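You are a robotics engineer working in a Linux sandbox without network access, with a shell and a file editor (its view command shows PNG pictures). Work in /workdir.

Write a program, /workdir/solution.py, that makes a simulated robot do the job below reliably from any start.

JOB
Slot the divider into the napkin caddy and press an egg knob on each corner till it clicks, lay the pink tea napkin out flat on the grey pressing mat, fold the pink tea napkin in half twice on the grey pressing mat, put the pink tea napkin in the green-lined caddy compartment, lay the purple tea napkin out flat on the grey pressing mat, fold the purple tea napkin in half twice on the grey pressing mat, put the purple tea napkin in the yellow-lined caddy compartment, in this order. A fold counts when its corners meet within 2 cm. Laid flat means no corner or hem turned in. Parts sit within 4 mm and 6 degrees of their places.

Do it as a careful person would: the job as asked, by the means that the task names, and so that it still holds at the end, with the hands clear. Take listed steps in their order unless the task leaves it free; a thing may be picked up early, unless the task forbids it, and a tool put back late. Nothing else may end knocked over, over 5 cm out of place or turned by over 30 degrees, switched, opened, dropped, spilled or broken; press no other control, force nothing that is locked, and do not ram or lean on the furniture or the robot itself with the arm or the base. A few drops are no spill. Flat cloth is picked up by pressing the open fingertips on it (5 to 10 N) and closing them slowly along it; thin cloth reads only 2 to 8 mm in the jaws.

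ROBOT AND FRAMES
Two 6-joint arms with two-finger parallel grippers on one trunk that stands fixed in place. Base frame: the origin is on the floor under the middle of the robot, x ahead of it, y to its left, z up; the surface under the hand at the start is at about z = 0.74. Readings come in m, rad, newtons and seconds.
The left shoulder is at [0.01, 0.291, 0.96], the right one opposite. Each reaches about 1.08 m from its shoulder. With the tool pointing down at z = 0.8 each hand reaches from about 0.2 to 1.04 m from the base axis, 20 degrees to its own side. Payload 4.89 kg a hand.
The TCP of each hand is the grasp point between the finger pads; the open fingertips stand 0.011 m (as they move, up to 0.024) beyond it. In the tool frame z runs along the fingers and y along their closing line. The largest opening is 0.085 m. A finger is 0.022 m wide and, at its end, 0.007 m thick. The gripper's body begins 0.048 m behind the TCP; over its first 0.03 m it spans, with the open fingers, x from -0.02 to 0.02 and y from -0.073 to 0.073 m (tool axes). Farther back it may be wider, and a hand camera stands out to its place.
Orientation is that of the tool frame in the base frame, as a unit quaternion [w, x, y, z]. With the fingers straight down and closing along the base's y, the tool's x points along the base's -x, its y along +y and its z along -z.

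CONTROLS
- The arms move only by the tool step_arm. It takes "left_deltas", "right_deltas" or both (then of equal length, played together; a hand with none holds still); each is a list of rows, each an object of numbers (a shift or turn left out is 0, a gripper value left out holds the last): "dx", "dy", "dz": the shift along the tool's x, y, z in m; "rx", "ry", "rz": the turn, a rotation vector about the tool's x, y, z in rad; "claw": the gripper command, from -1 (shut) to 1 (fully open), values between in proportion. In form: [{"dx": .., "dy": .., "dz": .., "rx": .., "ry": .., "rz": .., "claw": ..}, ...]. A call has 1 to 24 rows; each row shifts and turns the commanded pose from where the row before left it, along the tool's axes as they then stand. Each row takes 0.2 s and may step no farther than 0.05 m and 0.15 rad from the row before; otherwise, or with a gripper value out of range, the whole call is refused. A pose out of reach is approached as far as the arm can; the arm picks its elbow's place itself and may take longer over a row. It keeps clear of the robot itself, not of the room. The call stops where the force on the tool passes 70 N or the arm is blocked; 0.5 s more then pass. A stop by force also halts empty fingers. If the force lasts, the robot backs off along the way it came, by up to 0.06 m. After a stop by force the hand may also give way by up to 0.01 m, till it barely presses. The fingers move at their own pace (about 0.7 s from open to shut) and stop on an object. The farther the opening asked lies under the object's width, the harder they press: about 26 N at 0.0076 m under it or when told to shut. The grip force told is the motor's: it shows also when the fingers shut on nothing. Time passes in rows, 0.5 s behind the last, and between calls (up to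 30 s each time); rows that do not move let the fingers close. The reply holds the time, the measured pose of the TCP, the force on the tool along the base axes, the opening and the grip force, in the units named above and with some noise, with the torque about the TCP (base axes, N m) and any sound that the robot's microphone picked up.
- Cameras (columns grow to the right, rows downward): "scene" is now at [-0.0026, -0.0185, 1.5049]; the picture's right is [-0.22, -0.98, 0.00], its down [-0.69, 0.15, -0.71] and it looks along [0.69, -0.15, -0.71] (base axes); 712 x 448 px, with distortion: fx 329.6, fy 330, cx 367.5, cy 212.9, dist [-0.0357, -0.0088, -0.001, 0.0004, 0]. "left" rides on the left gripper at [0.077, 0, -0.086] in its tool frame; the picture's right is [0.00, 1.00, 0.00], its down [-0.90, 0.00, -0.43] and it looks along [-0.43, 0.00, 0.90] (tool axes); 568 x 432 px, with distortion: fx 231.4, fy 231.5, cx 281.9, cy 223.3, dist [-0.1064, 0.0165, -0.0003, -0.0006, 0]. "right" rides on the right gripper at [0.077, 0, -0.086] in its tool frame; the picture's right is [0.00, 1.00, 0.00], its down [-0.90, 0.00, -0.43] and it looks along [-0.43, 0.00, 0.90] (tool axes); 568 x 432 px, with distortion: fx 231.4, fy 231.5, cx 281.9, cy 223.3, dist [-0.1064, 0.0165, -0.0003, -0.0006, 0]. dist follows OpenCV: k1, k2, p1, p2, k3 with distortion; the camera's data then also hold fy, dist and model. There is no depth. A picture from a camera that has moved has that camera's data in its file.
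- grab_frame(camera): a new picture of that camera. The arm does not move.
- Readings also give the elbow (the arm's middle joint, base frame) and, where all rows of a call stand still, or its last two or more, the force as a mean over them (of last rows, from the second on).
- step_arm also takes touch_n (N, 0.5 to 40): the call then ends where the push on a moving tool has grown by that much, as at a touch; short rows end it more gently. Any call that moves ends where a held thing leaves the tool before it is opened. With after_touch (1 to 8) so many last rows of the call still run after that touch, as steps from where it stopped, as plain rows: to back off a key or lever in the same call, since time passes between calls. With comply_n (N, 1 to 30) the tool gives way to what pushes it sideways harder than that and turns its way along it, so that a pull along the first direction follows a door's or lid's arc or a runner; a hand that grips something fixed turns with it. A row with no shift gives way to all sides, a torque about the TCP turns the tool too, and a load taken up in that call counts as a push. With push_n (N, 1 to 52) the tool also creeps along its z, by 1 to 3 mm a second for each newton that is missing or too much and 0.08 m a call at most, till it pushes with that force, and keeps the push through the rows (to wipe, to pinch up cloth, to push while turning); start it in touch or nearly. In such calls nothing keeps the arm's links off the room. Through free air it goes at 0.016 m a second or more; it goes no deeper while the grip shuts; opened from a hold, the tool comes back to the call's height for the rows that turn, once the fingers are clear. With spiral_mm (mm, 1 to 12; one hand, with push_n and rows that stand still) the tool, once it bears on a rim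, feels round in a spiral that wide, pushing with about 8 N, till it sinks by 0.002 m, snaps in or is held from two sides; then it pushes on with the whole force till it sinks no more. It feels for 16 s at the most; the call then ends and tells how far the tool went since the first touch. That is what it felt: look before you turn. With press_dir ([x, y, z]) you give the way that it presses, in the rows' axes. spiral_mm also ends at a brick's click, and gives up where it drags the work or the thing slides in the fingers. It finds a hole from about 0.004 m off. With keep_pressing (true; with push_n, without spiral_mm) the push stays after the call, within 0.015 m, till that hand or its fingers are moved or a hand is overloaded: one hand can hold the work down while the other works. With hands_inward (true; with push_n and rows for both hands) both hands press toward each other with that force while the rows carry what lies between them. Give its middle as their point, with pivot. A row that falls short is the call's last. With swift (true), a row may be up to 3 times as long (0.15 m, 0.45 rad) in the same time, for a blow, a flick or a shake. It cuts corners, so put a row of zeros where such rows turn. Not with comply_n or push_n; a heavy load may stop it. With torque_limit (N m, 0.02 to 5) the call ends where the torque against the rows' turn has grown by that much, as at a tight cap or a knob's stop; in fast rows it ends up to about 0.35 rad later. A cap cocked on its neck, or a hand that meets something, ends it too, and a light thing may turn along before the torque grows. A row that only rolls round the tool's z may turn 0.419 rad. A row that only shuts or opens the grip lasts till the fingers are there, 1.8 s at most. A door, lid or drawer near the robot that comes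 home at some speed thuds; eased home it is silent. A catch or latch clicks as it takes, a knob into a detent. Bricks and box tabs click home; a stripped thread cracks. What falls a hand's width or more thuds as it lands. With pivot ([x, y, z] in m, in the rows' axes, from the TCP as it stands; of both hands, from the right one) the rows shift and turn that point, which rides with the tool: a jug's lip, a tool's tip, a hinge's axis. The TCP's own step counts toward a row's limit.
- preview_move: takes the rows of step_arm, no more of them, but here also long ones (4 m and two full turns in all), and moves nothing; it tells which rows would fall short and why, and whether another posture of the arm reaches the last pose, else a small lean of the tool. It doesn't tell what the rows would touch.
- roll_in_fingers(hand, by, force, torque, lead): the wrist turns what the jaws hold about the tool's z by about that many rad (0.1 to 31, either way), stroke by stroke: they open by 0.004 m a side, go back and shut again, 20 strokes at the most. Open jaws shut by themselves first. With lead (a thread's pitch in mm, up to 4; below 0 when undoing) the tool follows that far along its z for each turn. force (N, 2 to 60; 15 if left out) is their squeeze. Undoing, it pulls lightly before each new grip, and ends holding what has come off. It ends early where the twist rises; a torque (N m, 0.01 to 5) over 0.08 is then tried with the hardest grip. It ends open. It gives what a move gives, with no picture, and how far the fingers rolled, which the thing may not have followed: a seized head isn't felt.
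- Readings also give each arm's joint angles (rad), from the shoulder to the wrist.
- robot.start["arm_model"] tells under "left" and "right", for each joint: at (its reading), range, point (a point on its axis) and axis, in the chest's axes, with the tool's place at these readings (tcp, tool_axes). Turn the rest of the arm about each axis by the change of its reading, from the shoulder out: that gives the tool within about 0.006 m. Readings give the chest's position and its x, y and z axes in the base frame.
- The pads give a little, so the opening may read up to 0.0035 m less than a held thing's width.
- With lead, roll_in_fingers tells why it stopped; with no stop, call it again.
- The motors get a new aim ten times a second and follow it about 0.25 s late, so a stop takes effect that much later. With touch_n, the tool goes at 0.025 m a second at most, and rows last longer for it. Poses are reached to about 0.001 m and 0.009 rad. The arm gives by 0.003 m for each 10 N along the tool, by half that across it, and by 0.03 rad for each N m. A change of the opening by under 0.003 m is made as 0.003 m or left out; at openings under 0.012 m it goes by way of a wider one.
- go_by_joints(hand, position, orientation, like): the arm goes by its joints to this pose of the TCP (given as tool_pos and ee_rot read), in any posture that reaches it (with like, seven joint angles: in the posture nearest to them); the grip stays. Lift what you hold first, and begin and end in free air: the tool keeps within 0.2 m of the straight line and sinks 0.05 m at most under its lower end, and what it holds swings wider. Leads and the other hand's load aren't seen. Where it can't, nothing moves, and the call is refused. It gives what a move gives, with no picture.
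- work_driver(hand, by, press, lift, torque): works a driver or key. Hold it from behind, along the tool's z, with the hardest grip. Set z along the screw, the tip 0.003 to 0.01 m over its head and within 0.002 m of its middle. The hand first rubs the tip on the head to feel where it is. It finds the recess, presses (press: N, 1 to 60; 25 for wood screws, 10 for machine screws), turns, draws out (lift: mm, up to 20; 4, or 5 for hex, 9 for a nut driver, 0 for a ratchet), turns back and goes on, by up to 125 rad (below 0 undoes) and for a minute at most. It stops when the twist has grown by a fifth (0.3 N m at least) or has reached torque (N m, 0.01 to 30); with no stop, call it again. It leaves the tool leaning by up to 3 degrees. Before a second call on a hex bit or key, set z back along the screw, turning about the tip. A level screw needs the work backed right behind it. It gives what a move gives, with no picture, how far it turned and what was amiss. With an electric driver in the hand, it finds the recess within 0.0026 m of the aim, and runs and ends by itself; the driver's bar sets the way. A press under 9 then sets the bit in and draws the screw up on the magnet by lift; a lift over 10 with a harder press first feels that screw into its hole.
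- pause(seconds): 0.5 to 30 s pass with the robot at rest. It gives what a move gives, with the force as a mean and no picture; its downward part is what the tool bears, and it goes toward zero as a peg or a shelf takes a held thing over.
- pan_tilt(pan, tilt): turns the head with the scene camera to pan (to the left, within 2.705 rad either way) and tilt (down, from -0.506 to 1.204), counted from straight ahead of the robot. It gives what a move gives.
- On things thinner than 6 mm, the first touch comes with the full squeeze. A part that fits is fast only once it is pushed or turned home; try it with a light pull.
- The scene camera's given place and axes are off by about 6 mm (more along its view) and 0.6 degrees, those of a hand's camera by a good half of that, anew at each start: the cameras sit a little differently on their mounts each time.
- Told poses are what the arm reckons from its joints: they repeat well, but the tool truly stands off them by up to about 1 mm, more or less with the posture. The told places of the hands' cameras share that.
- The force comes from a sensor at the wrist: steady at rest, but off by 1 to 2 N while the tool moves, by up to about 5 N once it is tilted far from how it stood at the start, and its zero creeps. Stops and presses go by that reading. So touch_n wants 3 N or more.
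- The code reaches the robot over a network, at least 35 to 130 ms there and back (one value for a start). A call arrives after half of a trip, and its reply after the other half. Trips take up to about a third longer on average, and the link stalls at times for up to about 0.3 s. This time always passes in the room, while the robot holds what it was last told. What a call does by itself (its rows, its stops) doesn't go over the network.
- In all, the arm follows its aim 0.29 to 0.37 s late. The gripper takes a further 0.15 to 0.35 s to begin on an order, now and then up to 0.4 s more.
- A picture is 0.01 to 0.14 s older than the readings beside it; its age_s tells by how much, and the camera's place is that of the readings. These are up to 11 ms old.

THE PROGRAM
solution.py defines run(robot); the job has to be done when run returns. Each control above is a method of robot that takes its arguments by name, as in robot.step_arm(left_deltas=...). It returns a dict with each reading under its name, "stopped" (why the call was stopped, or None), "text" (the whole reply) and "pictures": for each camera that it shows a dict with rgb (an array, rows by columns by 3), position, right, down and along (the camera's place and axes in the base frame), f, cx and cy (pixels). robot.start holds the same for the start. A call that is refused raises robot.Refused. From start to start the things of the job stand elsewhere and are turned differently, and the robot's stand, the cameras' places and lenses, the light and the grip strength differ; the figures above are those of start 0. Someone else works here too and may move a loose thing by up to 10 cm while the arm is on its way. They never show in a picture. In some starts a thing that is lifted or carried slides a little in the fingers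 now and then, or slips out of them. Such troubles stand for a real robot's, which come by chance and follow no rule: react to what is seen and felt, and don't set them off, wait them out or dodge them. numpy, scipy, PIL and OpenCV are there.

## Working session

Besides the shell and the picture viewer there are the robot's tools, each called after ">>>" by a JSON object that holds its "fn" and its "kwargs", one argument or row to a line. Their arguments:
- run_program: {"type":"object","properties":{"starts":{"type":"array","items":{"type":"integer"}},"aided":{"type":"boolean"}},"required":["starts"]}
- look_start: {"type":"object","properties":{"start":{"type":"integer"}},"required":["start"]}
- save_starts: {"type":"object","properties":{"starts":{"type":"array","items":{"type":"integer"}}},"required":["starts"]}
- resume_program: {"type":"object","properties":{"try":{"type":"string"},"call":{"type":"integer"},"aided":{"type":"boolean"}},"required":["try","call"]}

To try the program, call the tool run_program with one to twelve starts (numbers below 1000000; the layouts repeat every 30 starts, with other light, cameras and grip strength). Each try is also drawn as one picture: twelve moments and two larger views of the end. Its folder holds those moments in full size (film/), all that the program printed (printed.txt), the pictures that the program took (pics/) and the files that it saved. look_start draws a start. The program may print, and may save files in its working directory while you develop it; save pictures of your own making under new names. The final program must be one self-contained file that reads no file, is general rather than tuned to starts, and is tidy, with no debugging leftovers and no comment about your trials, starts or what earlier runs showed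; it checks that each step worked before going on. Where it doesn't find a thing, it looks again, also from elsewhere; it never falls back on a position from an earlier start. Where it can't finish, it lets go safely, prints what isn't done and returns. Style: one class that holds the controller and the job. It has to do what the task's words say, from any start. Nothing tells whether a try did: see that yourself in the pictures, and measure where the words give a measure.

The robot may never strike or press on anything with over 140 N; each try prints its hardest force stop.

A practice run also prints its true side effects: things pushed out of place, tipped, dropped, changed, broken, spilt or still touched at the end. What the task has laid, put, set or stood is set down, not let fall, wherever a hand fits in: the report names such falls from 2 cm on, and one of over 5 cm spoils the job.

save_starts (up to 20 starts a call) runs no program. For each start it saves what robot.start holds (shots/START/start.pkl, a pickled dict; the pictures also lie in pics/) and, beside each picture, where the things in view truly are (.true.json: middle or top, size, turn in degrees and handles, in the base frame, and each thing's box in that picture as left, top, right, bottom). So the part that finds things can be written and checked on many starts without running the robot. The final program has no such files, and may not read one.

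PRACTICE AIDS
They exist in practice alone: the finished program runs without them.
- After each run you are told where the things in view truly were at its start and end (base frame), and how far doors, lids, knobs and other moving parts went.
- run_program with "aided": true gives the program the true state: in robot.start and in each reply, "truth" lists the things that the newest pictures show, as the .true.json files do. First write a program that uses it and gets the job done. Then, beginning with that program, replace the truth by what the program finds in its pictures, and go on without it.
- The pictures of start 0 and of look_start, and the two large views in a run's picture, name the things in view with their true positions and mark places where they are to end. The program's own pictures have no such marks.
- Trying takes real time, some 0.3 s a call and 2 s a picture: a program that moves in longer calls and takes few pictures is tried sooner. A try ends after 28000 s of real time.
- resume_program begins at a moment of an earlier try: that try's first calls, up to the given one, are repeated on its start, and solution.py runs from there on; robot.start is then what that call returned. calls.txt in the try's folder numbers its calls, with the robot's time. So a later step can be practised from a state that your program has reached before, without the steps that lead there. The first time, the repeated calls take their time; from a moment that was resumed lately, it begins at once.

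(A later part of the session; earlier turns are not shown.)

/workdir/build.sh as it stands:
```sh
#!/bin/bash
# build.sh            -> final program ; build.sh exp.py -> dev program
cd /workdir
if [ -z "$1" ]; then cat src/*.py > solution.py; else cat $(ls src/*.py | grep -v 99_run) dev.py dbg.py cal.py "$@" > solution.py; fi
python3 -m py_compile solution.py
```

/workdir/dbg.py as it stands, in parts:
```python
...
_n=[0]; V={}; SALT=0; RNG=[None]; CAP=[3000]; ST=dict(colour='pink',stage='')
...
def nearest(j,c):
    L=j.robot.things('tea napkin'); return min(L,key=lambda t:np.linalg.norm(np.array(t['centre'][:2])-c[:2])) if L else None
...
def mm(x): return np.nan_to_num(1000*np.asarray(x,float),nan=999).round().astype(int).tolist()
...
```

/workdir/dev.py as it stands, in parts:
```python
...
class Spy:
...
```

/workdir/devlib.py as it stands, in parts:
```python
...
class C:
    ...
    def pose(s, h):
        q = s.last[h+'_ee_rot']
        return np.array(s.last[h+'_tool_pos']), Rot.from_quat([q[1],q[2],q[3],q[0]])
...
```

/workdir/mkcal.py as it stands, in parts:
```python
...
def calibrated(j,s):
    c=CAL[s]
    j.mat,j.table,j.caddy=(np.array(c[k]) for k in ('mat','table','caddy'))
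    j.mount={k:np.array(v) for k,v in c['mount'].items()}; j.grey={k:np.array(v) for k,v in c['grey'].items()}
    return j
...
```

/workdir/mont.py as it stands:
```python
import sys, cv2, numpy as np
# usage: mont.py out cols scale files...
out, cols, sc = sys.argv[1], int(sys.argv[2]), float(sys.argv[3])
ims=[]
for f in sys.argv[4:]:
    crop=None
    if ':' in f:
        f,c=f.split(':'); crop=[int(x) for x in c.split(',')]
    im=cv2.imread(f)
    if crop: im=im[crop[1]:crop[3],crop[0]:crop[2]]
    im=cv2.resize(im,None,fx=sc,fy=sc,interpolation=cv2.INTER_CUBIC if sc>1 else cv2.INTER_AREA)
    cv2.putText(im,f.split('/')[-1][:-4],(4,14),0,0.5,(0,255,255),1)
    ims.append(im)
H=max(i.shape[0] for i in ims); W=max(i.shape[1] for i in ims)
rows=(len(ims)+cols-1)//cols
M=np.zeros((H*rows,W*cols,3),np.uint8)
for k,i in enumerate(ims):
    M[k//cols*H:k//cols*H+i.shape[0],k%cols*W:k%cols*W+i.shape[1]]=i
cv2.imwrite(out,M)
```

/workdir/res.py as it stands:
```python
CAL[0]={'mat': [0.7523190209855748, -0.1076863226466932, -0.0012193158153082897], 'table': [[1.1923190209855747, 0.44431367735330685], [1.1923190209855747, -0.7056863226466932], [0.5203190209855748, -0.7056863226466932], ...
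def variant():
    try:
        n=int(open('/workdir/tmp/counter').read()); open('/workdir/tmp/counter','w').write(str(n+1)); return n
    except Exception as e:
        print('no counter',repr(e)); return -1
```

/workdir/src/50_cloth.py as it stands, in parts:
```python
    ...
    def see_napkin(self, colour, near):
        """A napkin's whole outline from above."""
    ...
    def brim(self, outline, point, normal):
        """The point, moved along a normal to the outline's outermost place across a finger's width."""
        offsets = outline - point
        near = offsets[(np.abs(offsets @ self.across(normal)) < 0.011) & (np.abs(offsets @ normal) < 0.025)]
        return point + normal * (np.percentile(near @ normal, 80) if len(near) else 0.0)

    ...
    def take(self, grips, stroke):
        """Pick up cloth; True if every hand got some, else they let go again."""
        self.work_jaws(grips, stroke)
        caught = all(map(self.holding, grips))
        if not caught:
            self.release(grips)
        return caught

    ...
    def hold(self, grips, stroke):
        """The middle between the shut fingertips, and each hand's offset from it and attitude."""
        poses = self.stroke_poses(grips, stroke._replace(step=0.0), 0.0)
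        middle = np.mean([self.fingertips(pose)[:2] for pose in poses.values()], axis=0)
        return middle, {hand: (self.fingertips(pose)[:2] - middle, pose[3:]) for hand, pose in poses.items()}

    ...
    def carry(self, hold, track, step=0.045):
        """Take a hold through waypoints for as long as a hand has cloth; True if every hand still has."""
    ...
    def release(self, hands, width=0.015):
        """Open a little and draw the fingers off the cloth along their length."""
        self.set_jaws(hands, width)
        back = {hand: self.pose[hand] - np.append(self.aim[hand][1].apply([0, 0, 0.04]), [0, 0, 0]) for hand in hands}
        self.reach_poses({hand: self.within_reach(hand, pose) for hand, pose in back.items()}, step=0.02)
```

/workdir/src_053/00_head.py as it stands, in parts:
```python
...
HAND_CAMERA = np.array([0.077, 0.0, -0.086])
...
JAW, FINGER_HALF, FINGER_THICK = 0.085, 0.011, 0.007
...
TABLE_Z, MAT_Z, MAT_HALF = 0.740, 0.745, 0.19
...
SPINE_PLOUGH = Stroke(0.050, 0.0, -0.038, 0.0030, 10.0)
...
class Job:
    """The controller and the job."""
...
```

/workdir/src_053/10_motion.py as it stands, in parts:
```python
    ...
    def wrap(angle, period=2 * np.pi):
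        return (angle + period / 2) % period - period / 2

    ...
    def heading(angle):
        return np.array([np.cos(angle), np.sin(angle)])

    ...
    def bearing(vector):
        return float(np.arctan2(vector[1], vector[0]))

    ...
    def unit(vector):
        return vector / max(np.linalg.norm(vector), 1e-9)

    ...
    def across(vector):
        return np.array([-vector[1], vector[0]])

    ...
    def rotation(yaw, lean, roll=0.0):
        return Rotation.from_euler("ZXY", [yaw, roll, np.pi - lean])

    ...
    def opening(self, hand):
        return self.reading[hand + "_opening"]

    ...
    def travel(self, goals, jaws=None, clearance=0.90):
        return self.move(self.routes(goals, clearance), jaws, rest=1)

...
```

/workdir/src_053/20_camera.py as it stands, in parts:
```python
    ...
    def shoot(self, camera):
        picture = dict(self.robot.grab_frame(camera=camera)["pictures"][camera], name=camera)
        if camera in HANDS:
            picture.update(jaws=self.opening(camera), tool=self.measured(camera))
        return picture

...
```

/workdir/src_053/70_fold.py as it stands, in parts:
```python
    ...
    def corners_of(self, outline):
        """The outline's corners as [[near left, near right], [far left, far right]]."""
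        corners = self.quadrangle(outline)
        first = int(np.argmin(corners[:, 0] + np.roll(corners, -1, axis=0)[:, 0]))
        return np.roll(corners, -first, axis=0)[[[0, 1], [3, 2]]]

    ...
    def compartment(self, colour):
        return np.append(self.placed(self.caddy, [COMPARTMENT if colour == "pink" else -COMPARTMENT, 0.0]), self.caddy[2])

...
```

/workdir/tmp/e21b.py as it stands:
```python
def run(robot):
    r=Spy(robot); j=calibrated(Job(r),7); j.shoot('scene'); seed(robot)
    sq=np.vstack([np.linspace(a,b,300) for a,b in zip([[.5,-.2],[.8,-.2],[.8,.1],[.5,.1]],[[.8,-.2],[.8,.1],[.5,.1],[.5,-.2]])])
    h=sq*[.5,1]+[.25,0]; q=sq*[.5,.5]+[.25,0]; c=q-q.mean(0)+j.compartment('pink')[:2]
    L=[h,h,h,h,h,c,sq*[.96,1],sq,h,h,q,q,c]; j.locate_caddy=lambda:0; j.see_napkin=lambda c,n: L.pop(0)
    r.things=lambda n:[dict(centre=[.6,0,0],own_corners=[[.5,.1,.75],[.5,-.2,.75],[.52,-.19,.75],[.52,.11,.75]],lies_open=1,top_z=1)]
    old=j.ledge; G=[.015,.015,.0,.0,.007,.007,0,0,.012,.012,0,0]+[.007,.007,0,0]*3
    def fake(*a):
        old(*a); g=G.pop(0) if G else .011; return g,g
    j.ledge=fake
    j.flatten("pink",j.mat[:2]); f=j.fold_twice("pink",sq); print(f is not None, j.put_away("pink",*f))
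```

```bash
cd /workdir && cat mkres.sh; cat e26.py | head -30; grep -h "STEP fold_second" runs/054_start*/log.txt | awk '{print $3}' | sort | uniq -c; grep -n -v '^  \.' runs/054_start71/log.txt | sed -n '/STEP fold_second/,/STEP stow/p' | head -20 | cut -c1-200; grep CAL runs/054_start*/log.txt | python3 -c "
import sys,numpy as np
for l in sys.stdin:
    d=eval(l[l.index('{'):]); m=np.array(d['mat']); c=np.array(d['caddy']); print(l[14:16],m.round(2),(c[:2]-m[:2]).round(3),round(c[2],2))"
```

```text
#!/bin/bash
# mkres.sh runs/047_start58 -> res.py : calibration of that try under key 0
echo "CAL[0]=$(grep -h '^CAL' $1/log.txt | cut -c5-)" > res.py
cat >> res.py <<'F'
def variant():
    try:
        n=int(open('/workdir/tmp/counter').read()); open('/workdir/tmp/counter','w').write(str(n+1)); return n
    except Exception as e:
        print('no counter',repr(e)); return -1
F
def four(j,tag):
    C=truth(j,tag); print(tag,round(1000*max(np.linalg.norm(a-b) for a in C for b in C)),(1000*(C-C.mean(axis=0))).round().astype(int).tolist()); return C
def run(robot):
    global SPINE_PLOUGH
    r=Spy(robot); j=calibrated(Job(r),0); n=variant()
    o=j.see_napkin('pink',j.mat[:2]); draw(j,'pink',o); four(j,'before')
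    SPINE_PLOUGH=[Stroke(.05,0.,-.038,.003,10.),Stroke(.05,0.,-.038,.0015,10.),Stroke(.05,0.,-.038,.003,5.),Stroke(.036,0.,-.031,.0015,6.)][n]
    _t=j.take
    def take(g,s):
        ok=_t(g,s); print(n,tuple(s),'reads',j.opening('right')); j.shoot('right'); return ok
    j.take=take
    ok=j.stow(o,1); o=j.see_napkin('pink',j.placed(j.caddy,[COMPARTMENT,0])); draw(j,'pink',o); four(j,'final')
     27 left
272:STEP fold_second left t=532/846 {'w': 0.058, 're': 1, 'tilt': 0.45}
275:SEE 19 pink fold2 0.26 0.25 box [161, 157] top 0.765 FOUR 16 [[4, 2, -6], [-2, -2, -6], [0, -3, 9], [-1, 5, 1]]
278:PEEK 20 fold2 FOUR 16 [[4, 2, -6], [-2, -2, -6], [0, -3, 9], [-1, 5, 1]]
279:LEDGE [11, 13] [0.5264999866485596, -0.09560000151395798, 0.9986000061035156, 0.05339999869465828, -0.10040000081062317, 0.9948999881744385]
280:LEDGE [3, 1] [0.5264999866485596, -0.09560000151395798, -0.10040000081062317, 0.9948999881744385, 0.9986000061035156, 0.05339999869465828]
285:PAT
287:PEEK 21 fold2 FOUR 14 [[5, 2, -4], [-3, -2, -4], [-2, -5, 7], [-2, 4, 1]]
291:SEE 22 pink fold2 0.26 0.25 box [160, 157] top 0.765 FOUR 14 [[5, 2, -4], [-3, -2, -4], [-2, -5, 7], [-2, 4, 1]]
296:PRESS True [40, 0] {'r': [0.673, -0.011, 1.767, 0.0]}
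299:BITE stow True 1 plough 40 [(2.8, 25)]
300:SNAP 23 plough [(2.8, 25)] [[6, 2, -4], [-3, -2, -4], [-3, -4, 8], [0, 5, 2]]
302:SNAP 24 shang [(2.8, 25)] [[-21, -5, 4], [-3, -9, -1], [3, 7, -5], [22, 7, 4]]
304:SNAP 25 slaid [(2.8, 26)] [[-19, -3, -7], [-1, 3, -7], [4, 2, 11], [15, -1, 3]]
307:STEP stow True t=603/974 {'step': 0.0012, 'w': 0.04} turn -1.86
472:STEP fold_second left t=933/1516 {'w': 0.044, 're': 0, 'tilt': 0.2}
475:SEE 46 purple fold2 0.30 0.28 box [190, 174] top 0.772 PAIRS [[35, -56, 5], [-1, 15, 4], [-25, 7, 5]]
477:SEE 47 purple flat 0.30 0.28 box [190, 174] top 0.772 PAIRS [[35, -56, 5], [-1, 15, 4], [-25, 7, 5]]
482:PRESS True [44, 0] {'l': [0.544, 0.067, -2.026, 0.15], 'r': [0.503, -0.016, 1.116, 0.15]}
485:BITE flat True 2 pinch 44 [(2.3, 26), (3.2, 4)]
492:SEE 48 purple flat 0.50 0.48 box [307, 162] top 0.769 PAIRS [[-19, 47, 11], [-28, 34, 0]]
66 [ 0.65 -0.11 -0.  ] [ 0.085 -0.343] 3.05
67 [ 0.65 -0.06  0.  ] [ 0.051 -0.35 ] 0.23
69 [ 0.7  -0.06  0.  ] [ 0.104 -0.381] 2.99
70 [ 0.7  -0.06 -0.  ] [ 0.063 -0.331] 2.98
71 [ 0.6  -0.01 -0.  ] [ 0.064 -0.354] 3.05
72 [ 0.65  0.04 -0.  ] [ 0.024 -0.392] -2.73
74 [0.7  0.04 0.  ] [ 0.088 -0.4  ] 2.83
75 [ 0.65 -0.11 -0.  ] [ 0.04  -0.324] -3.05
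76 [ 0.6  -0.16  0.  ] [ 0.031 -0.378] -0.14
77 [ 0.55 -0.01 -0.  ] [ 0.017 -0.317] 3.07
79 [ 0.65 -0.01  0.  ] [ 0.113 -0.371] 0.03
81 [ 0.6  -0.11  0.  ] [ 0.038 -0.388] 2.74
```

```bash
cd /workdir && cat src/10_motion.py | sed -n 1,199p
```

```text
    # ------------------------------------------------------------ geometry

    @staticmethod
    def wrap(angle, period=2 * np.pi):
        return (angle + period / 2) % period - period / 2

    @staticmethod
    def heading(angle):
        return np.array([np.cos(angle), np.sin(angle)])

    @staticmethod
    def bearing(vector):
        return float(np.arctan2(vector[1], vector[0]))

    @staticmethod
    def unit(vector):
        return vector / max(np.linalg.norm(vector), 1e-9)

    @staticmethod
    def across(vector):
        return np.array([-vector[1], vector[0]])

    @staticmethod
    def rotation(yaw, lean, roll=0.0):
        return Rotation.from_euler("ZXY", [yaw, roll, np.pi - lean])

    @staticmethod
    def posed(place, z, yaw, lean=0.0, roll=0.0):
        return np.array([place[0], place[1], z, yaw, lean, roll])

    @staticmethod
    def raised(pose, dz):
        return pose + [0, 0, dz, 0, 0, 0]

    def placed(self, frame, points):
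        """Points given in a frame (x, y, yaw) on the table, in the base frame."""
        points = np.array(points, float)
        along = self.heading(frame[2])
        points[..., :2] = frame[:2] + points[..., :1] * along + points[..., 1:2] * self.across(along)
        return points

    def offsets_in(self, frame, place):
        """How far a place lies from a frame's middle along either of its axes."""
        return np.abs(self.placed(frame * [0, 0, -1], np.asarray(place)[..., :2] - frame[:2]))

    def outward(self, hand, point):
        """Bearing of the arm's plane when the hand stands over a point."""
        offset = np.asarray(point[:2]) - [SHOULDER[0], SIDE[hand] * SHOULDER[1]]
        return self.bearing(offset) + SIDE[hand] * np.arcsin(min(ARM_OFFSET / np.linalg.norm(offset), 1.0))

    def skeleton(self, hand, pose):
        """Where the camera, the flange and the wrist's three joints are in a pose."""
        rotation = self.rotation(*pose[3:])
        camera, flange, wrist = pose[:3] + rotation.apply([HAND_CAMERA, [0, 0, -FLANGE], [0, 0, -TOOL_LENGTH]])
        normal = np.append(self.across(self.heading(self.outward(hand, wrist))), 0.0)
        bend = wrist - WRIST_LINK * self.unit(np.cross(flange - wrist, normal))
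        return np.array([camera, flange, wrist, bend, bend + SIDE[hand] * ARM_OFFSET * normal])

    def reachable(self, hand, pose):
        """Whether the arm can take a pose and stays clear of the wall behind the table."""
        joints = self.skeleton(hand, pose)
        if self.table is not None and np.max(joints[:3, 0] + WALL_GAPS) > self.table[:, 0].max():
            return False
        span = np.linalg.norm(joints[-1] - np.array(SHOULDER) * [1, SIDE[hand], 1])
        return span < ARM_SPAN and abs(pose[3] - self.outward(hand, joints[2])) < 2.9

    def apart(self, poses):
        """Whether the two wrists keep clear of each other in these poses."""
        if len(poses) < 2:
            return True
        cores = []
        for hand, pose in poses.items():
            joints = self.skeleton(hand, pose)
            joints[1] = pose[:3] + (joints[1] - pose[:3]) * PALM / FLANGE
            cores.append(np.vstack([joints[:1], *np.linspace(joints[1:-1], joints[2:], 6)]))
        return np.linalg.norm(cores[0][:, None] - cores[1], axis=2).min() > WRIST_GAP

    def within_reach(self, hand, pose):
        """The pose, drawn toward the shoulder as far as it needs."""
        pose = np.array(pose, float)
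        for _ in range(25):
            pose[3] = np.clip(pose[3], *(self.outward(hand, self.skeleton(hand, pose)[2]) + [-2.88, 2.88]))
            if self.reachable(hand, pose):
                break
            pose[:2] -= 0.01 * self.heading(self.outward(hand, pose))
        return pose

    # -------------------------------------------------------------- motion

    def measured(self, hand):
        w, x, y, z = self.reading[hand + "_ee_rot"]
        return np.array(self.reading[hand + "_tool_pos"]), Rotation.from_quat([x, y, z, w])

    def height(self, hand):
        return self.reading[hand + "_tool_pos"][2]

    def opening(self, hand):
        return self.reading[hand + "_opening"]

    def resync(self, hand):
        """Take the commanded pose to be the measured one."""
        position, rotation = self.aim[hand] = self.measured(hand)
        closing, tool = rotation.apply([[0, 1.0, 0], [0, 0, 1.0]])
        yaw = self.bearing(closing) - np.pi / 2
        yaw = self.pose[hand][3] + self.wrap(yaw - self.pose[hand][3])
        roll = np.arcsin(closing[2])
        lean = np.arctan2(tool[:2] @ self.heading(yaw), -tool[2] / np.cos(roll))
        self.pose[hand] = np.array([*position, yaw, lean, roll])

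    def move(self, paths, jaws=None, step=0.048, rest=0, **options):
        """Take each hand through its poses, in step with the other, with one opening of the jaws
        for all of them or one for each; True if all rows ran."""
        paths = {hand: np.vstack([self.pose[hand], path]) for hand, path in paths.items()}
        legs = np.array([np.diff(path, axis=0) for path in paths.values()])
        counts = np.maximum(np.linalg.norm(legs[..., :3], axis=2) / step,
                            np.linalg.norm(legs[..., 3:], axis=2) / 0.135).max(axis=0)
        counts = np.maximum(np.ceil(counts - 1e-6), 1).astype(int)
        stations = {}
        for hand, path in paths.items():
            parts = [np.linspace(a, b, n + 1)[1:] for a, b, n in zip(path, path[1:], counts)]
            stations[hand] = np.vstack(parts + [path[-1]] * rest)
        counts[-1] += rest
        widths = np.repeat(np.broadcast_to(jaws, len(counts)), counts)
        for part in (slice(first, first + 24) for first in range(0, counts.sum(), 24)):
            if not self.play({hand: rows[part] for hand, rows in stations.items()}, widths[part], options):
                return False
        return True

    def rows(self, start, poses):
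        """The rows that lead a tool from a position and rotation through poses."""
        rows = []
        for pose in poses:
            (position, rotation), start = start, (pose[:3], self.rotation(*pose[3:]))
            shift = rotation.inv().apply(pose[:3] - position)
            turn = (rotation.inv() * start[1]).as_rotvec()
            rows.append(dict(zip(("dx", "dy", "dz", "rx", "ry", "rz"), map(float, [*shift, *turn]))))
        return rows

    def play(self, stations, widths, options):
        """One step_arm call with a row for each station."""
        deltas = {}
        grips = [{} if width is None else {"claw": float(np.clip(2 * width / JAW - 1, -1, 1))} for width in widths]
        for hand, poses in stations.items():
            deltas[hand + "_deltas"] = [dict(row, **grip) for row, grip in zip(self.rows(self.aim[hand], poses), grips)]
            self.pose[hand] = np.array(poses[-1])
            self.aim[hand] = (poses[-1][:3], self.rotation(*poses[-1][3:]))
        self.reading = self.robot.step_arm(**deltas, **options)
        self.heard.update(sound for sound in ("snap",) if sound in self.reading["text"])
        whole = not self.reading["stopped"] and "out of reach" not in self.reading["text"]
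        for hand in stations:
            astray = np.linalg.norm(self.measured(hand)[0] - self.aim[hand][0]) > 0.004
            free = np.linalg.norm(self.reading[hand + "_ft_force"]) < 5.0
            if not whole or (astray and free):
                self.resync(hand)
        return whole

    def arrive(self, hand, pose, jaws=None):
        """Go to a pose and take out what the readings show to be left over."""
        pose = np.array(pose, float)
        self.move({hand: [pose]}, jaws, rest=1)
        for _ in range(3):
            position, rotation = self.measured(hand)
            turn = (rotation.inv() * self.rotation(*pose[3:])).magnitude()
            if np.linalg.norm(position[:2] - pose[:2]) < 0.0005 and turn < 0.007:
                break
            self.aim[hand] = ((position + pose[:3]) / 2, rotation)
            self.move({hand: [pose]}, rest=1)

    def shifted(self, hand, dz):
        return self.raised(self.pose[hand], dz)

    def set_jaws(self, hands, width):
        self.move({hand: [self.pose[hand]] for hand in hands}, width)

    def routes(self, goals, clearance):
        """Ways to poses over a height that clears everything on the table. Two hands that are to
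        work close together take their attitudes first and then close in."""
        apart = goals["left"][:2] - goals["right"][:2] if len(goals) > 1 else np.ones(2)
        paths = {}
        for hand, goal in goals.items():
            start, over = self.pose[hand].copy(), np.array(goal, float)
            start[2], over[2] = max(start[2], clearance), max(over[2], clearance)
            wide = over + SIDE[hand] * np.append(0.05 * self.unit(apart) + [0, 0.12], np.zeros(4))
            stops = (start, wide, over) if np.linalg.norm(apart) < 0.35 else (start, over)
            paths[hand] = [self.within_reach(hand, stop) for stop in stops] + [goal]
        return paths

    def travel(self, goals, jaws=None, clearance=0.90):
        return self.move(self.routes(goals, clearance), jaws, rest=1)

    def parking(self, hand):
        return self.posed((0.46, SIDE[hand] * 0.56), 1.08, 0.0)

    def park(self, hands=HANDS):
        away = {hand: self.parking(hand) for hand in hands
                if np.linalg.norm(self.pose[hand] - self.parking(hand)) > 0.02}
        if away:
            self.travel(away)
```

```bash
cd /workdir && sed -n 288,298p runs/054_start71/log.txt | cut -c1-150; grep -n -E " 5(5|6|7)[0-9]\.[0-9]" runs/054_start71/calls.txt | head -30 | cut -c1-120; cat cal.py | tail -12; grep -n "def viewpoint" -A14 src/20_camera.py; grep -n "def shoot" -A12 src/20_camera.py
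```

```text
  . t=564.3/878 n11 r 0.6712 -0.2982 0.9505 f-0.6+1.0-0.3 o85.1 g0  
  . t=568.5/882 n15 r 0.4578 -0.5596 1.0815 f-0.9+0.9-0.1 o85.1 g0  
  . t=572.8/885 n17 l 0.6495 -0.0456 1.0681 f-0.6+0.6+1.4 o85.1 g0  
SEE 22 pink fold2 0.26 0.25 box [160, 157] top 0.765 FOUR 14 [[5, 2, -4], [-3, -2, -4], [-2, -5, 7], [-2, 4, 1]]
  . t=577.4/889 n17 l 0.4578 0.5595 1.0795 f+1.6-0.7-0.3 o85.1 g0  
  . t=582.3/892 n17 r 0.6658 -0.0129 0.8385 f-0.8+0.4+0.3 o39.6 g0  
  . t=583.9/894 n4 r 0.6660 -0.0136 0.7711 f-0.9+0.8+0.0 o39.6 g0  
  . t=585.3/898 n3 r 0.6666 -0.0135 0.7691 f-1.6-0.7+12.5 o40.7 g2 {'push_n': 10.0} 
PRESS True [40, 0] {'r': [0.673, -0.011, 1.767, 0.0]}
  . t=590.1/915 n17 r 0.6491 -0.0173 0.7713 f+3.4+0.6+11.0 o2.8 g26  
  . t=591.5/920 n3 r 0.6468 -0.0172 0.7831 f-0.3+0.9-0.1 o2.8 g25  
273:273 552.1 s step_arm
274:274 554.7 s step_arm
275:275 556.5 s step_arm
276:276 557.9 s step_arm
277:277 561.2 s step_arm
278:278 561.3 s grab_frame
279:279 564.3 s step_arm
280:280 564.4 s grab_frame
281:281 568.5 s step_arm
282:282 572.8 s step_arm
283:283 572.9 s grab_frame
284:284 577.4 s step_arm
CAL={7: {'mat': [0.6530049715528541, -0.057406982176180066, -0.0026841793129621723], 'table': [[0.40513256192207336, 0.4717038571834564], [0.41348496079444885, -0.6809312701225281], [1.107506513595581, -0.6759021282196045], [1.0991541147232056, 0.4767330288887024]], 'caddy': [0.7046112100323852, -0.40693086584778104, 0.22828477558718882], 'mount': {'scene': [-0.004251605796085337, -0.007203695822637044, 0.005314558698838561, 0.005236782305878348, 0.011551761984909108, -0.013657497035944093], 'left': [0.0033544328449401453, 0.002385045476990825, -0.0007225677313585302, 0.0023720868645312363, -0.0020798586016756685, -0.003608421295084473], 'right': [0.0019034917568444395, 0.003480463771203856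, 0.00473934385754194, 0.0018381465108865036, 0.0008841955947604983, 0.0035109276153128415]}, 'grey': {'scene': [0.056456565856933594, 0.15369701385498047], 'left': [0.05908918380737305, 0.03698563575744629], 'right': [0.057704925537109375, 0.1313638687133789]}}, 13: {'mat': [0.7527936487930557, -0.1582329087929334, -0.0020919052118840895], 'table': [[0.5260000228881836, -0.7480000257492065], [1.2100000381469727, -0.7480000257492065], [1.2100000381469727, 0.3999999761581421], [0.5260000228881836, 0.3999999761581421]], 'caddy': [0.8942524872809291, -0.46517913774625236, -2.9839158843683133], 'mount': {'scene': [-0.0009947125382675443, 0.007583349851579515, -0.004676387376875192, -0.0015262549419842008, -0.005631980852613109, -0.012201197511535672], 'left': [-0.001200641764753573, 0.0006069022840287865, 0.007434596331019827, -0.0041738584972179004, -0.00505909744442489, -0.0008280846717041543], 'right': [0.0009889539750944402, 0.002081375591890173, -0.0018364012371460047, 0.0011303722074437444, -0.0034159205677666703, -0.0016193311817441363]}, 'grey': {'scene': [0.06233787536621094, 0.15778255462646484], 'left': [0.05752277374267578, 0.09660792350769043], 'right': [0.09230279922485352, 0.18780207633972168]}}, 28: {'mat': [0.7523368183033905, -0.1068078252257131, 0.001276587730877494], 'table': [[0.5219999551773071, 0.4239997863769531], [0.5219999551773071, -0.7079999446868896], [1.1899999380111694, -0.7079999446868896], [1.1899999380111694, 0.4239997863769531]], 'caddy': [0.850139397735433, -0.4740791945919543, -2.7622799853868827], 'mount': {'scene': [-0.0011393312418977813, 0.007018397791082833, -0.012169140210252526, -0.002112323979594024, 0.007416469472745592, -0.0012400536944930508], 'left': [0.0005077412427971289, 0.0029668649284366635, -0.004263504648588017, -0.001370586792803101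, 0.003672773159394772, 0.0008737084059836081], 'right': [0.0003161073959339844, 0.0010231730926139172, -0.006578649122176576, -0.0027506814975691444, 0.0008416132744320706, 0.006511224756409434]}, 'grey': {'scene': [0.08059310913085938, 0.18865346908569336], 'left': [0.07525920867919922, 0.09308147430419922], 'right': [0.07764434814453125, 0.1490020751953125]}}}
def calibrated(j,s):
    c=CAL[s]
    j.mat,j.table,j.caddy=(np.array(c[k]) for k in ('mat','table','caddy'))
    j.mount={k:np.array(v) for k,v in c['mount'].items()}; j.grey={k:np.array(v) for k,v in c['grey'].items()}
    return j
9:    def viewpoint(self, hand, target, height, yaw):
10-        """A pose from which the hand's camera sees a point clear of the fingers."""
11-        for back in np.arange(0.0, 0.5, 0.01):
12-            offset = back * self.heading(self.outward(hand, target))
13-            lean = np.arctan2(offset @ self.heading(yaw), height) - 0.14
14-            lens = np.append(np.asarray(target[:2]) - offset, MAT_Z + height)
15-            pose = np.array([*(lens - self.rotation(yaw, lean).apply(HAND_CAMERA)), yaw, lean, 0.0])
16-            if self.reachable(hand, pose):
17-                break
18-        return pose
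19-
20-    def look(self, hand, target, height, yaw):
21-        empty = self.reading[hand + "_gripper_force"] < 1.0
22-        self.travel({hand: self.viewpoint(hand, target, height, yaw)}, JAW if empty else None, 0.86)
23-        return self.shoot(hand)
3:    def shoot(self, camera):
4-        picture = dict(self.robot.grab_frame(camera=camera)["pictures"][camera], name=camera)
5-        if camera in HANDS:
6-            picture.update(jaws=self.opening(camera), tool=self.measured(camera))
7-        return picture
8-
9-    def viewpoint(self, hand, target, height, yaw):
10-        """A pose from which the hand's camera sees a point clear of the fingers."""
11-        for back in np.arange(0.0, 0.5, 0.01):
12-            offset = back * self.heading(self.outward(hand, target))
13-            lean = np.arctan2(offset @ self.heading(yaw), height) - 0.14
14-            lens = np.append(np.asarray(target[:2]) - offset, MAT_Z + height)
15-            pose = np.array([*(lens - self.rotation(yaw, lean).apply(HAND_CAMERA)), yaw, lean, 0.0])
```

```bash
cd /workdir
./mkres.sh runs/054_start71; echo 0 > tmp/counter; cat > e32.py <<'E'
def snap(j,tag,*hands):
    for h in hands:
        p=j.shoot(h); _n[0]+=1; n=nearest(j,j.pose['right'])
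        cv2.imwrite('p%02d_%s.png'%(_n[0],tag),p['rgb'][...,::-1])
    C=np.array(n['own_corners']); e=j.heading(j.pose['right'][3]-np.pi/2); D=C-C.mean(0); D=np.c_[D[:,:2]@e,D[:,:2]@j.across(e),D[:,2]]
    print('SNAP',_n[0],tag,round(1000*j.opening('right'),1),mm(np.linalg.norm(D[:,None,:2]-D[:,:2],axis=2).max()),'u',mm(D[:,0]),'v',mm(D[:,1]),'z',mm(C[:,2]-MAT_Z))
def trailer(j,start,way,end,inward,L=.1):
    a,b=start-L*way,end-L*inward; k0=max(.55*(b-a)@way,.05); k1=.55*np.linalg.norm(b-a)
    P=np.array([a,a+k0*way,b-k1*inward,b]); t=np.linspace(0,1,13)[1:,None]
    A=(1-t)**3*P[0]+3*t*(1-t)**2*P[1]+3*t*t*(1-t)*P[2]+t**3*P[3]; T=(1-t)**2*(P[1]-P[0])+2*t*(1-t)*(P[2]-P[1])+t*t*(P[3]-P[2])
    return [(p+L*j.unit(d),j.wrap(j.bearing(d)-j.bearing(way))) for p,d in zip(A,T)]
def run(robot):
    r=Spy(robot); j=calibrated(Job(r),0); n=variant(); K=SPINE_PLOUGH
    o=j.see_napkin('pink',j.mat[:2]); far=j.corners_of(o)[1]; normal=j.across(j.unit(far[1]-far[0]))
    grips={'right':(j.brim(o,far.mean(0),normal),normal,j.bearing(normal)+np.pi/2,0.)}
    j.take(grips,K); snap(j,'plough','right'); middle,hold=j.hold(grips,K)
    centre,inward=j.compartment('purple')[:2],j.heading(j.wrap(j.caddy[2],np.pi)-np.pi/2); end=.082+K.anchor
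    T=trailer(j,middle,normal,centre-.122*inward,inward); turn=T[-1][1]; lift=.02
    T=[(*p,lift,t) for p,t in T]
    j.carry(hold,T[:6],.02); snap(j,'turn','right'); j.carry(hold,T[6:],.02)
    eye=centre-.11*inward; yaw=j.bearing(eye-[.5,-.02]); lens=np.array([*(eye-.26*j.heading(yaw)),.88]); lean=.7
    j.travel({'left':np.array([*(lens-j.rotation(yaw,lean).apply(HAND_CAMERA)),yaw,lean,0.])},JAW); snap(j,'wall','right','left')
    for w,z in ((-.122,.05),(-.115,.075),(-.09,.075),(-.06,.07),(-.01,.05),(end+.008,.03),(end,.018)):
        j.carry(hold,[(*(centre+w*inward),z,turn)],.015); snap(j,'w%d_z%d'%(1000*w,1000*z),'right','left')
    j.release(hold); snap(j,'free','right'); j.see_napkin('pink',centre)
E
./build.sh res.py e32.py
```

```text
(no output)
```

>>> {"fn": "resume_program", "kwargs": {
  "try": "054_start71",
  "call": 280,
  "aided": true
}}

```text
start 71: the program ran to its end; ended at 625 s after 43 calls; force stops 0; side effects: none; picture: runs/055_start71/film.png
truly, at the start (base frame, m): napkin caddy middle [0.665, -0.361, 0.76], turned -95.0 degrees; caddy divider middle [0.65, 0.036, 0.771], turned -86.0 degrees; egg knob middle [0.514, -0.034, 0.76], turned -151.0 degrees; egg knob middle [0.57, -0.08, 0.76], turned 134.0 degrees; egg knob middle [0.606, -0.007, 0.76], turned -26.0 degrees; egg knob middle [0.701, -0.14, 0.76], turned -57.0 degrees; tea napkin middle [0.506, 0.327, 0.757], its own corners [[0.542, 0.425, 0.741], [0.526, 0.315, 0.741], [0.496, 0.209, 0.741], [0.467, 0.281, 0.753]], 19% lying open; grey pressing mat top [0.603, -0.008, 0.745], turned -90.0 degrees; green-lined caddy compartment top [0.57, -0.352, 0.748], turned -95.0 degrees; tea napkin middle [0.778, 0.372, 0.755], its own corners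 [[0.652, 0.384, 0.747], [0.749, 0.355, 0.741], [0.877, 0.328, 0.741], [0.794, 0.495, 0.741]], 30% lying open; yellow-lined caddy compartment top [0.761, -0.37, 0.748], turned -95.0 degrees
truly, at the end (base frame, m): napkin caddy middle [0.665, -0.361, 0.76], turned -95.0 degrees; caddy divider middle [0.666, -0.361, 0.778], turned -95.0 degrees; egg knob middle [0.462, -0.426, 0.788], turned 160.0 degrees; egg knob middle [0.478, -0.259, 0.788], turned 113.0 degrees; egg knob middle [0.853, -0.463, 0.788], turned -49.0 degrees; egg knob middle [0.869, -0.296, 0.788], turned -72.0 degrees; tea napkin middle [0.768, -0.371, 0.752], its own corners [[0.713, -0.293, 0.749], [0.713, -0.287, 0.749], [0.716, -0.288, 0.764], [0.721, -0.299, 0.757]], 25% lying open; grey pressing mat top [0.603, -0.008, 0.745], turned -90.0 degrees; green-lined caddy compartment top [0.57, -0.352, 0.748], turned -95.0 degrees; tea napkin middle [0.778, 0.372, 0.755], its own corners [[0.652, 0.384, 0.747], [0.749, 0.355, 0.741], [0.877, 0.328, 0.741], [0.794, 0.495, 0.741]], 30% lying open; yellow-lined caddy compartment top [0.761, -0.37, 0.748], turned -95.0 degrees
SNAP 2 plough 3.7 13 u [8, -4, -4, 0] v [0, -1, -4, 5] z [1, 1, 13, 7]
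SNAP 3 turn 3.7 12 u [4, -5, -4, 6] v [-1, -1, -3, 5] z [1, 1, 14, 7]
SNAP 5 wall 3.7 12 u [4, -5, -4, 6] v [-1, 0, -2, 4] z [1, 1, 14, 7]
SNAP 7 w-122_z50 3.7 13 u [3, -5, -4, 6] v [-1, -1, -2, 4] z [1, 1, 14, 7]
SNAP 9 w-115_z75 3.7 13 u [2, -6, -4, 7] v [-1, -1, -2, 4] z [1, 1, 13, 6]
SNAP 11 w-90_z75 3.7 13 u [1, -6, -3, 7] v [-1, -1, -2, 4] z [1, 1, 16, 7]
SNAP 13 w-60_z70 3.7 14 u [2, -5, -3, 7] v [-2, -1, -1, 5] z [-4, 1, 12, 3]
SNAP 15 w-10_z50 3.7 21 u [9, 1, -12, 1] v [-1, -2, -3, 6] z [-4, -4, 6, 11]
SNAP 17 w52_z30 3.7 14 u [1, -5, -3, 7] v [-3, -2, 0, 6] z [4, 4, 19, 12]
SNAP 19 w44_z18 3.7 14 u [1, -4, -4, 7] v [-3, -3, 0, 6] z [4, 4, 19, 12]
SNAP 20 free 14.5 14 u [1, -4, -4, 7] v [-3, -3, 0, 6] z [4, 4, 19, 12]
```

```bash
cd /workdir && python3 mont.py tmp/m.png 4 0.8 runs/055_start71/p03*.png runs/055_start71/p05*.png runs/055_start71/p07*.png runs/055_start71/p09*.png runs/055_start71/p08*.png runs/055_start71/p11*.png runs/055_start71/p10*.png runs/055_start71/p13*.png runs/055_start71/p12*.png runs/055_start71/p15*.png runs/055_start71/p18*.png runs/055_start71/d21.png
```

```text
(no output)
```

View /workdir/tmp/m.png

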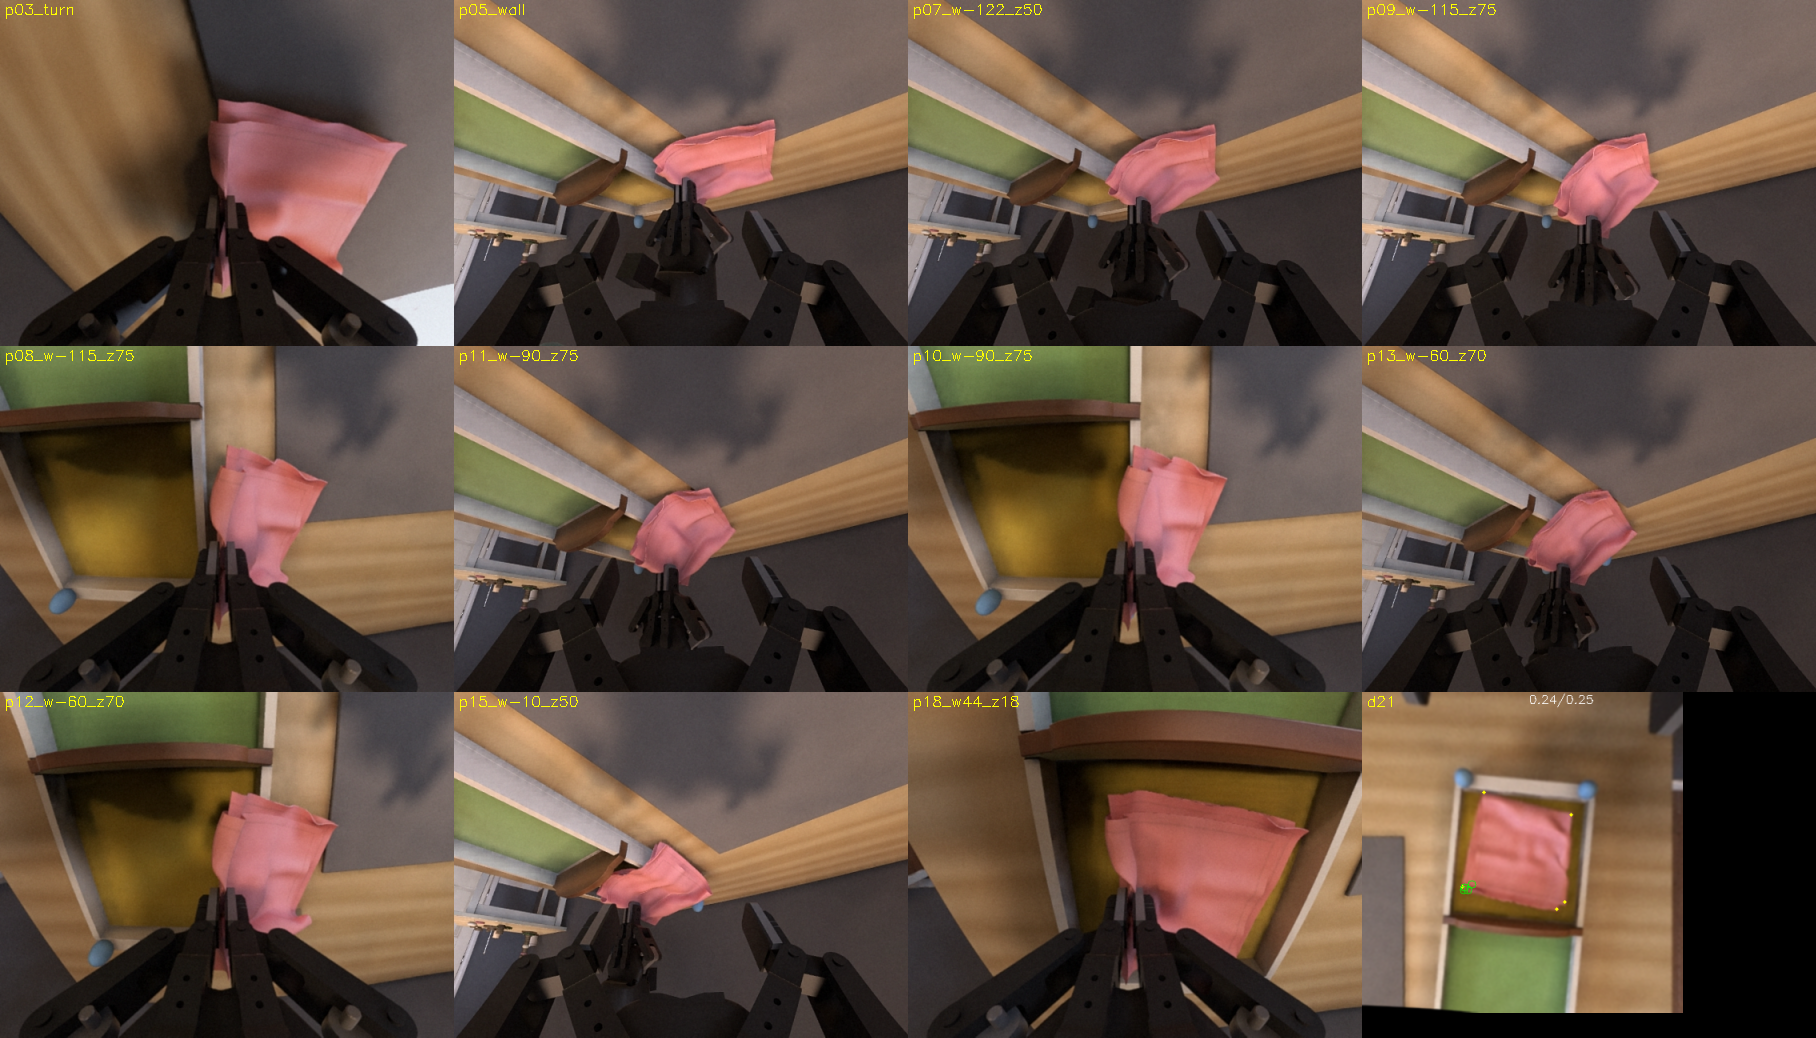

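```bash
cd /workdir && python3 - <<'E'
s=open('e32.py').read()
s=s.replace("j.compartment('purple')","j.compartment('pink')").replace("k0=max(.55*(b-a)@way,.05); k1=.55*np.linalg.norm(b-a)","k0=k1=.5*np.linalg.norm(b-a)")
a=s.index("    eye=centre"); b=s.index("    j.release(hold)")
s=s[:a]+"""    snap(j,'wall','right')
    j.carry(hold,[(*(centre+w*inward),z,turn) for w,z in ((-.122,.05),(-.115,.075),(-.08,.075),(-.01,.05),(end+.008,.03),(end,.018))],.02)
"""+s[b:]
s=s.replace("j.carry(hold,T[:6],.02); snap(j,'turn','right'); j.carry(hold,T[6:],.02)","j.carry(hold,T[:4],.02); snap(j,'turn','right'); j.carry(hold,T[4:8],.02); snap(j,'turn','right'); j.carry(hold,T[8:],.02)")
open('e32.py','w').write(s)
E
./build.sh res.py e32.py
```

```text
(no output)
```

>>> {"fn": "resume_program", "kwargs": {
  "try": "054_start71",
  "call": 280,
  "aided": true
}}

```text
start 71: the program ran to its end; ended at 609 s after 22 calls; force stops 0; side effects: none; picture: runs/056_start71/film.png
truly, at the start (base frame, m): napkin caddy middle [0.665, -0.361, 0.76], turned -95.0 degrees; caddy divider middle [0.65, 0.036, 0.771], turned -86.0 degrees; egg knob middle [0.514, -0.034, 0.76], turned -151.0 degrees; egg knob middle [0.57, -0.08, 0.76], turned 134.0 degrees; egg knob middle [0.606, -0.007, 0.76], turned -26.0 degrees; egg knob middle [0.701, -0.14, 0.76], turned -57.0 degrees; tea napkin middle [0.506, 0.327, 0.757], its own corners [[0.542, 0.425, 0.741], [0.526, 0.315, 0.741], [0.496, 0.209, 0.741], [0.467, 0.281, 0.753]], 19% lying open; grey pressing mat top [0.603, -0.008, 0.745], turned -90.0 degrees; green-lined caddy compartment top [0.57, -0.352, 0.748], turned -95.0 degrees; tea napkin middle [0.778, 0.372, 0.755], its own corners [[0.652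, 0.384, 0.747], [0.749, 0.355, 0.741], [0.877, 0.328, 0.741], [0.794, 0.495, 0.741]], 30% lying open; yellow-lined caddy compartment top [0.761, -0.37, 0.748], turned -95.0 degrees
truly, at the end (base frame, m): napkin caddy middle [0.665, -0.361, 0.76], turned -95.0 degrees; caddy divider middle [0.666, -0.361, 0.778], turned -95.0 degrees; egg knob middle [0.462, -0.426, 0.788], turned 160.0 degrees; egg knob middle [0.478, -0.259, 0.788], turned 113.0 degrees; egg knob middle [0.853, -0.463, 0.788], turned -49.0 degrees; egg knob middle [0.869, -0.296, 0.788], turned -72.0 degrees; tea napkin middle [0.579, -0.35, 0.752], its own corners [[0.522, -0.274, 0.749], [0.523, -0.267, 0.749], [0.529, -0.268, 0.763], [0.535, -0.275, 0.755]], 26% lying open; grey pressing mat top [0.603, -0.008, 0.745], turned -90.0 degrees; green-lined caddy compartment top [0.57, -0.352, 0.748], turned -95.0 degrees; tea napkin middle [0.778, 0.372, 0.755], its own corners [[0.652, 0.384, 0.747], [0.749, 0.355, 0.741], [0.877, 0.328, 0.741], [0.794, 0.495, 0.741]], 30% lying open; yellow-lined caddy compartment top [0.761, -0.37, 0.748], turned -95.0 degrees
SNAP 2 plough 2.8 13 u [8, -4, -5, 1] v [0, -1, -4, 4] z [1, 1, 12, 7]
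SNAP 3 turn 2.8 12 u [7, -4, -4, 2] v [-1, -2, -3, 5] z [1, 1, 13, 6]
SNAP 4 turn 2.8 11 u [6, -5, -4, 3] v [-1, -1, -3, 5] z [1, 1, 13, 6]
SNAP 5 wall 2.8 11 u [5, -5, -4, 4] v [-1, -1, -3, 5] z [1, 1, 13, 6]
SNAP 6 free 14.7 14 u [3, -4, -3, 3] v [-5, -5, 1, 8] z [4, 4, 18, 10]
```

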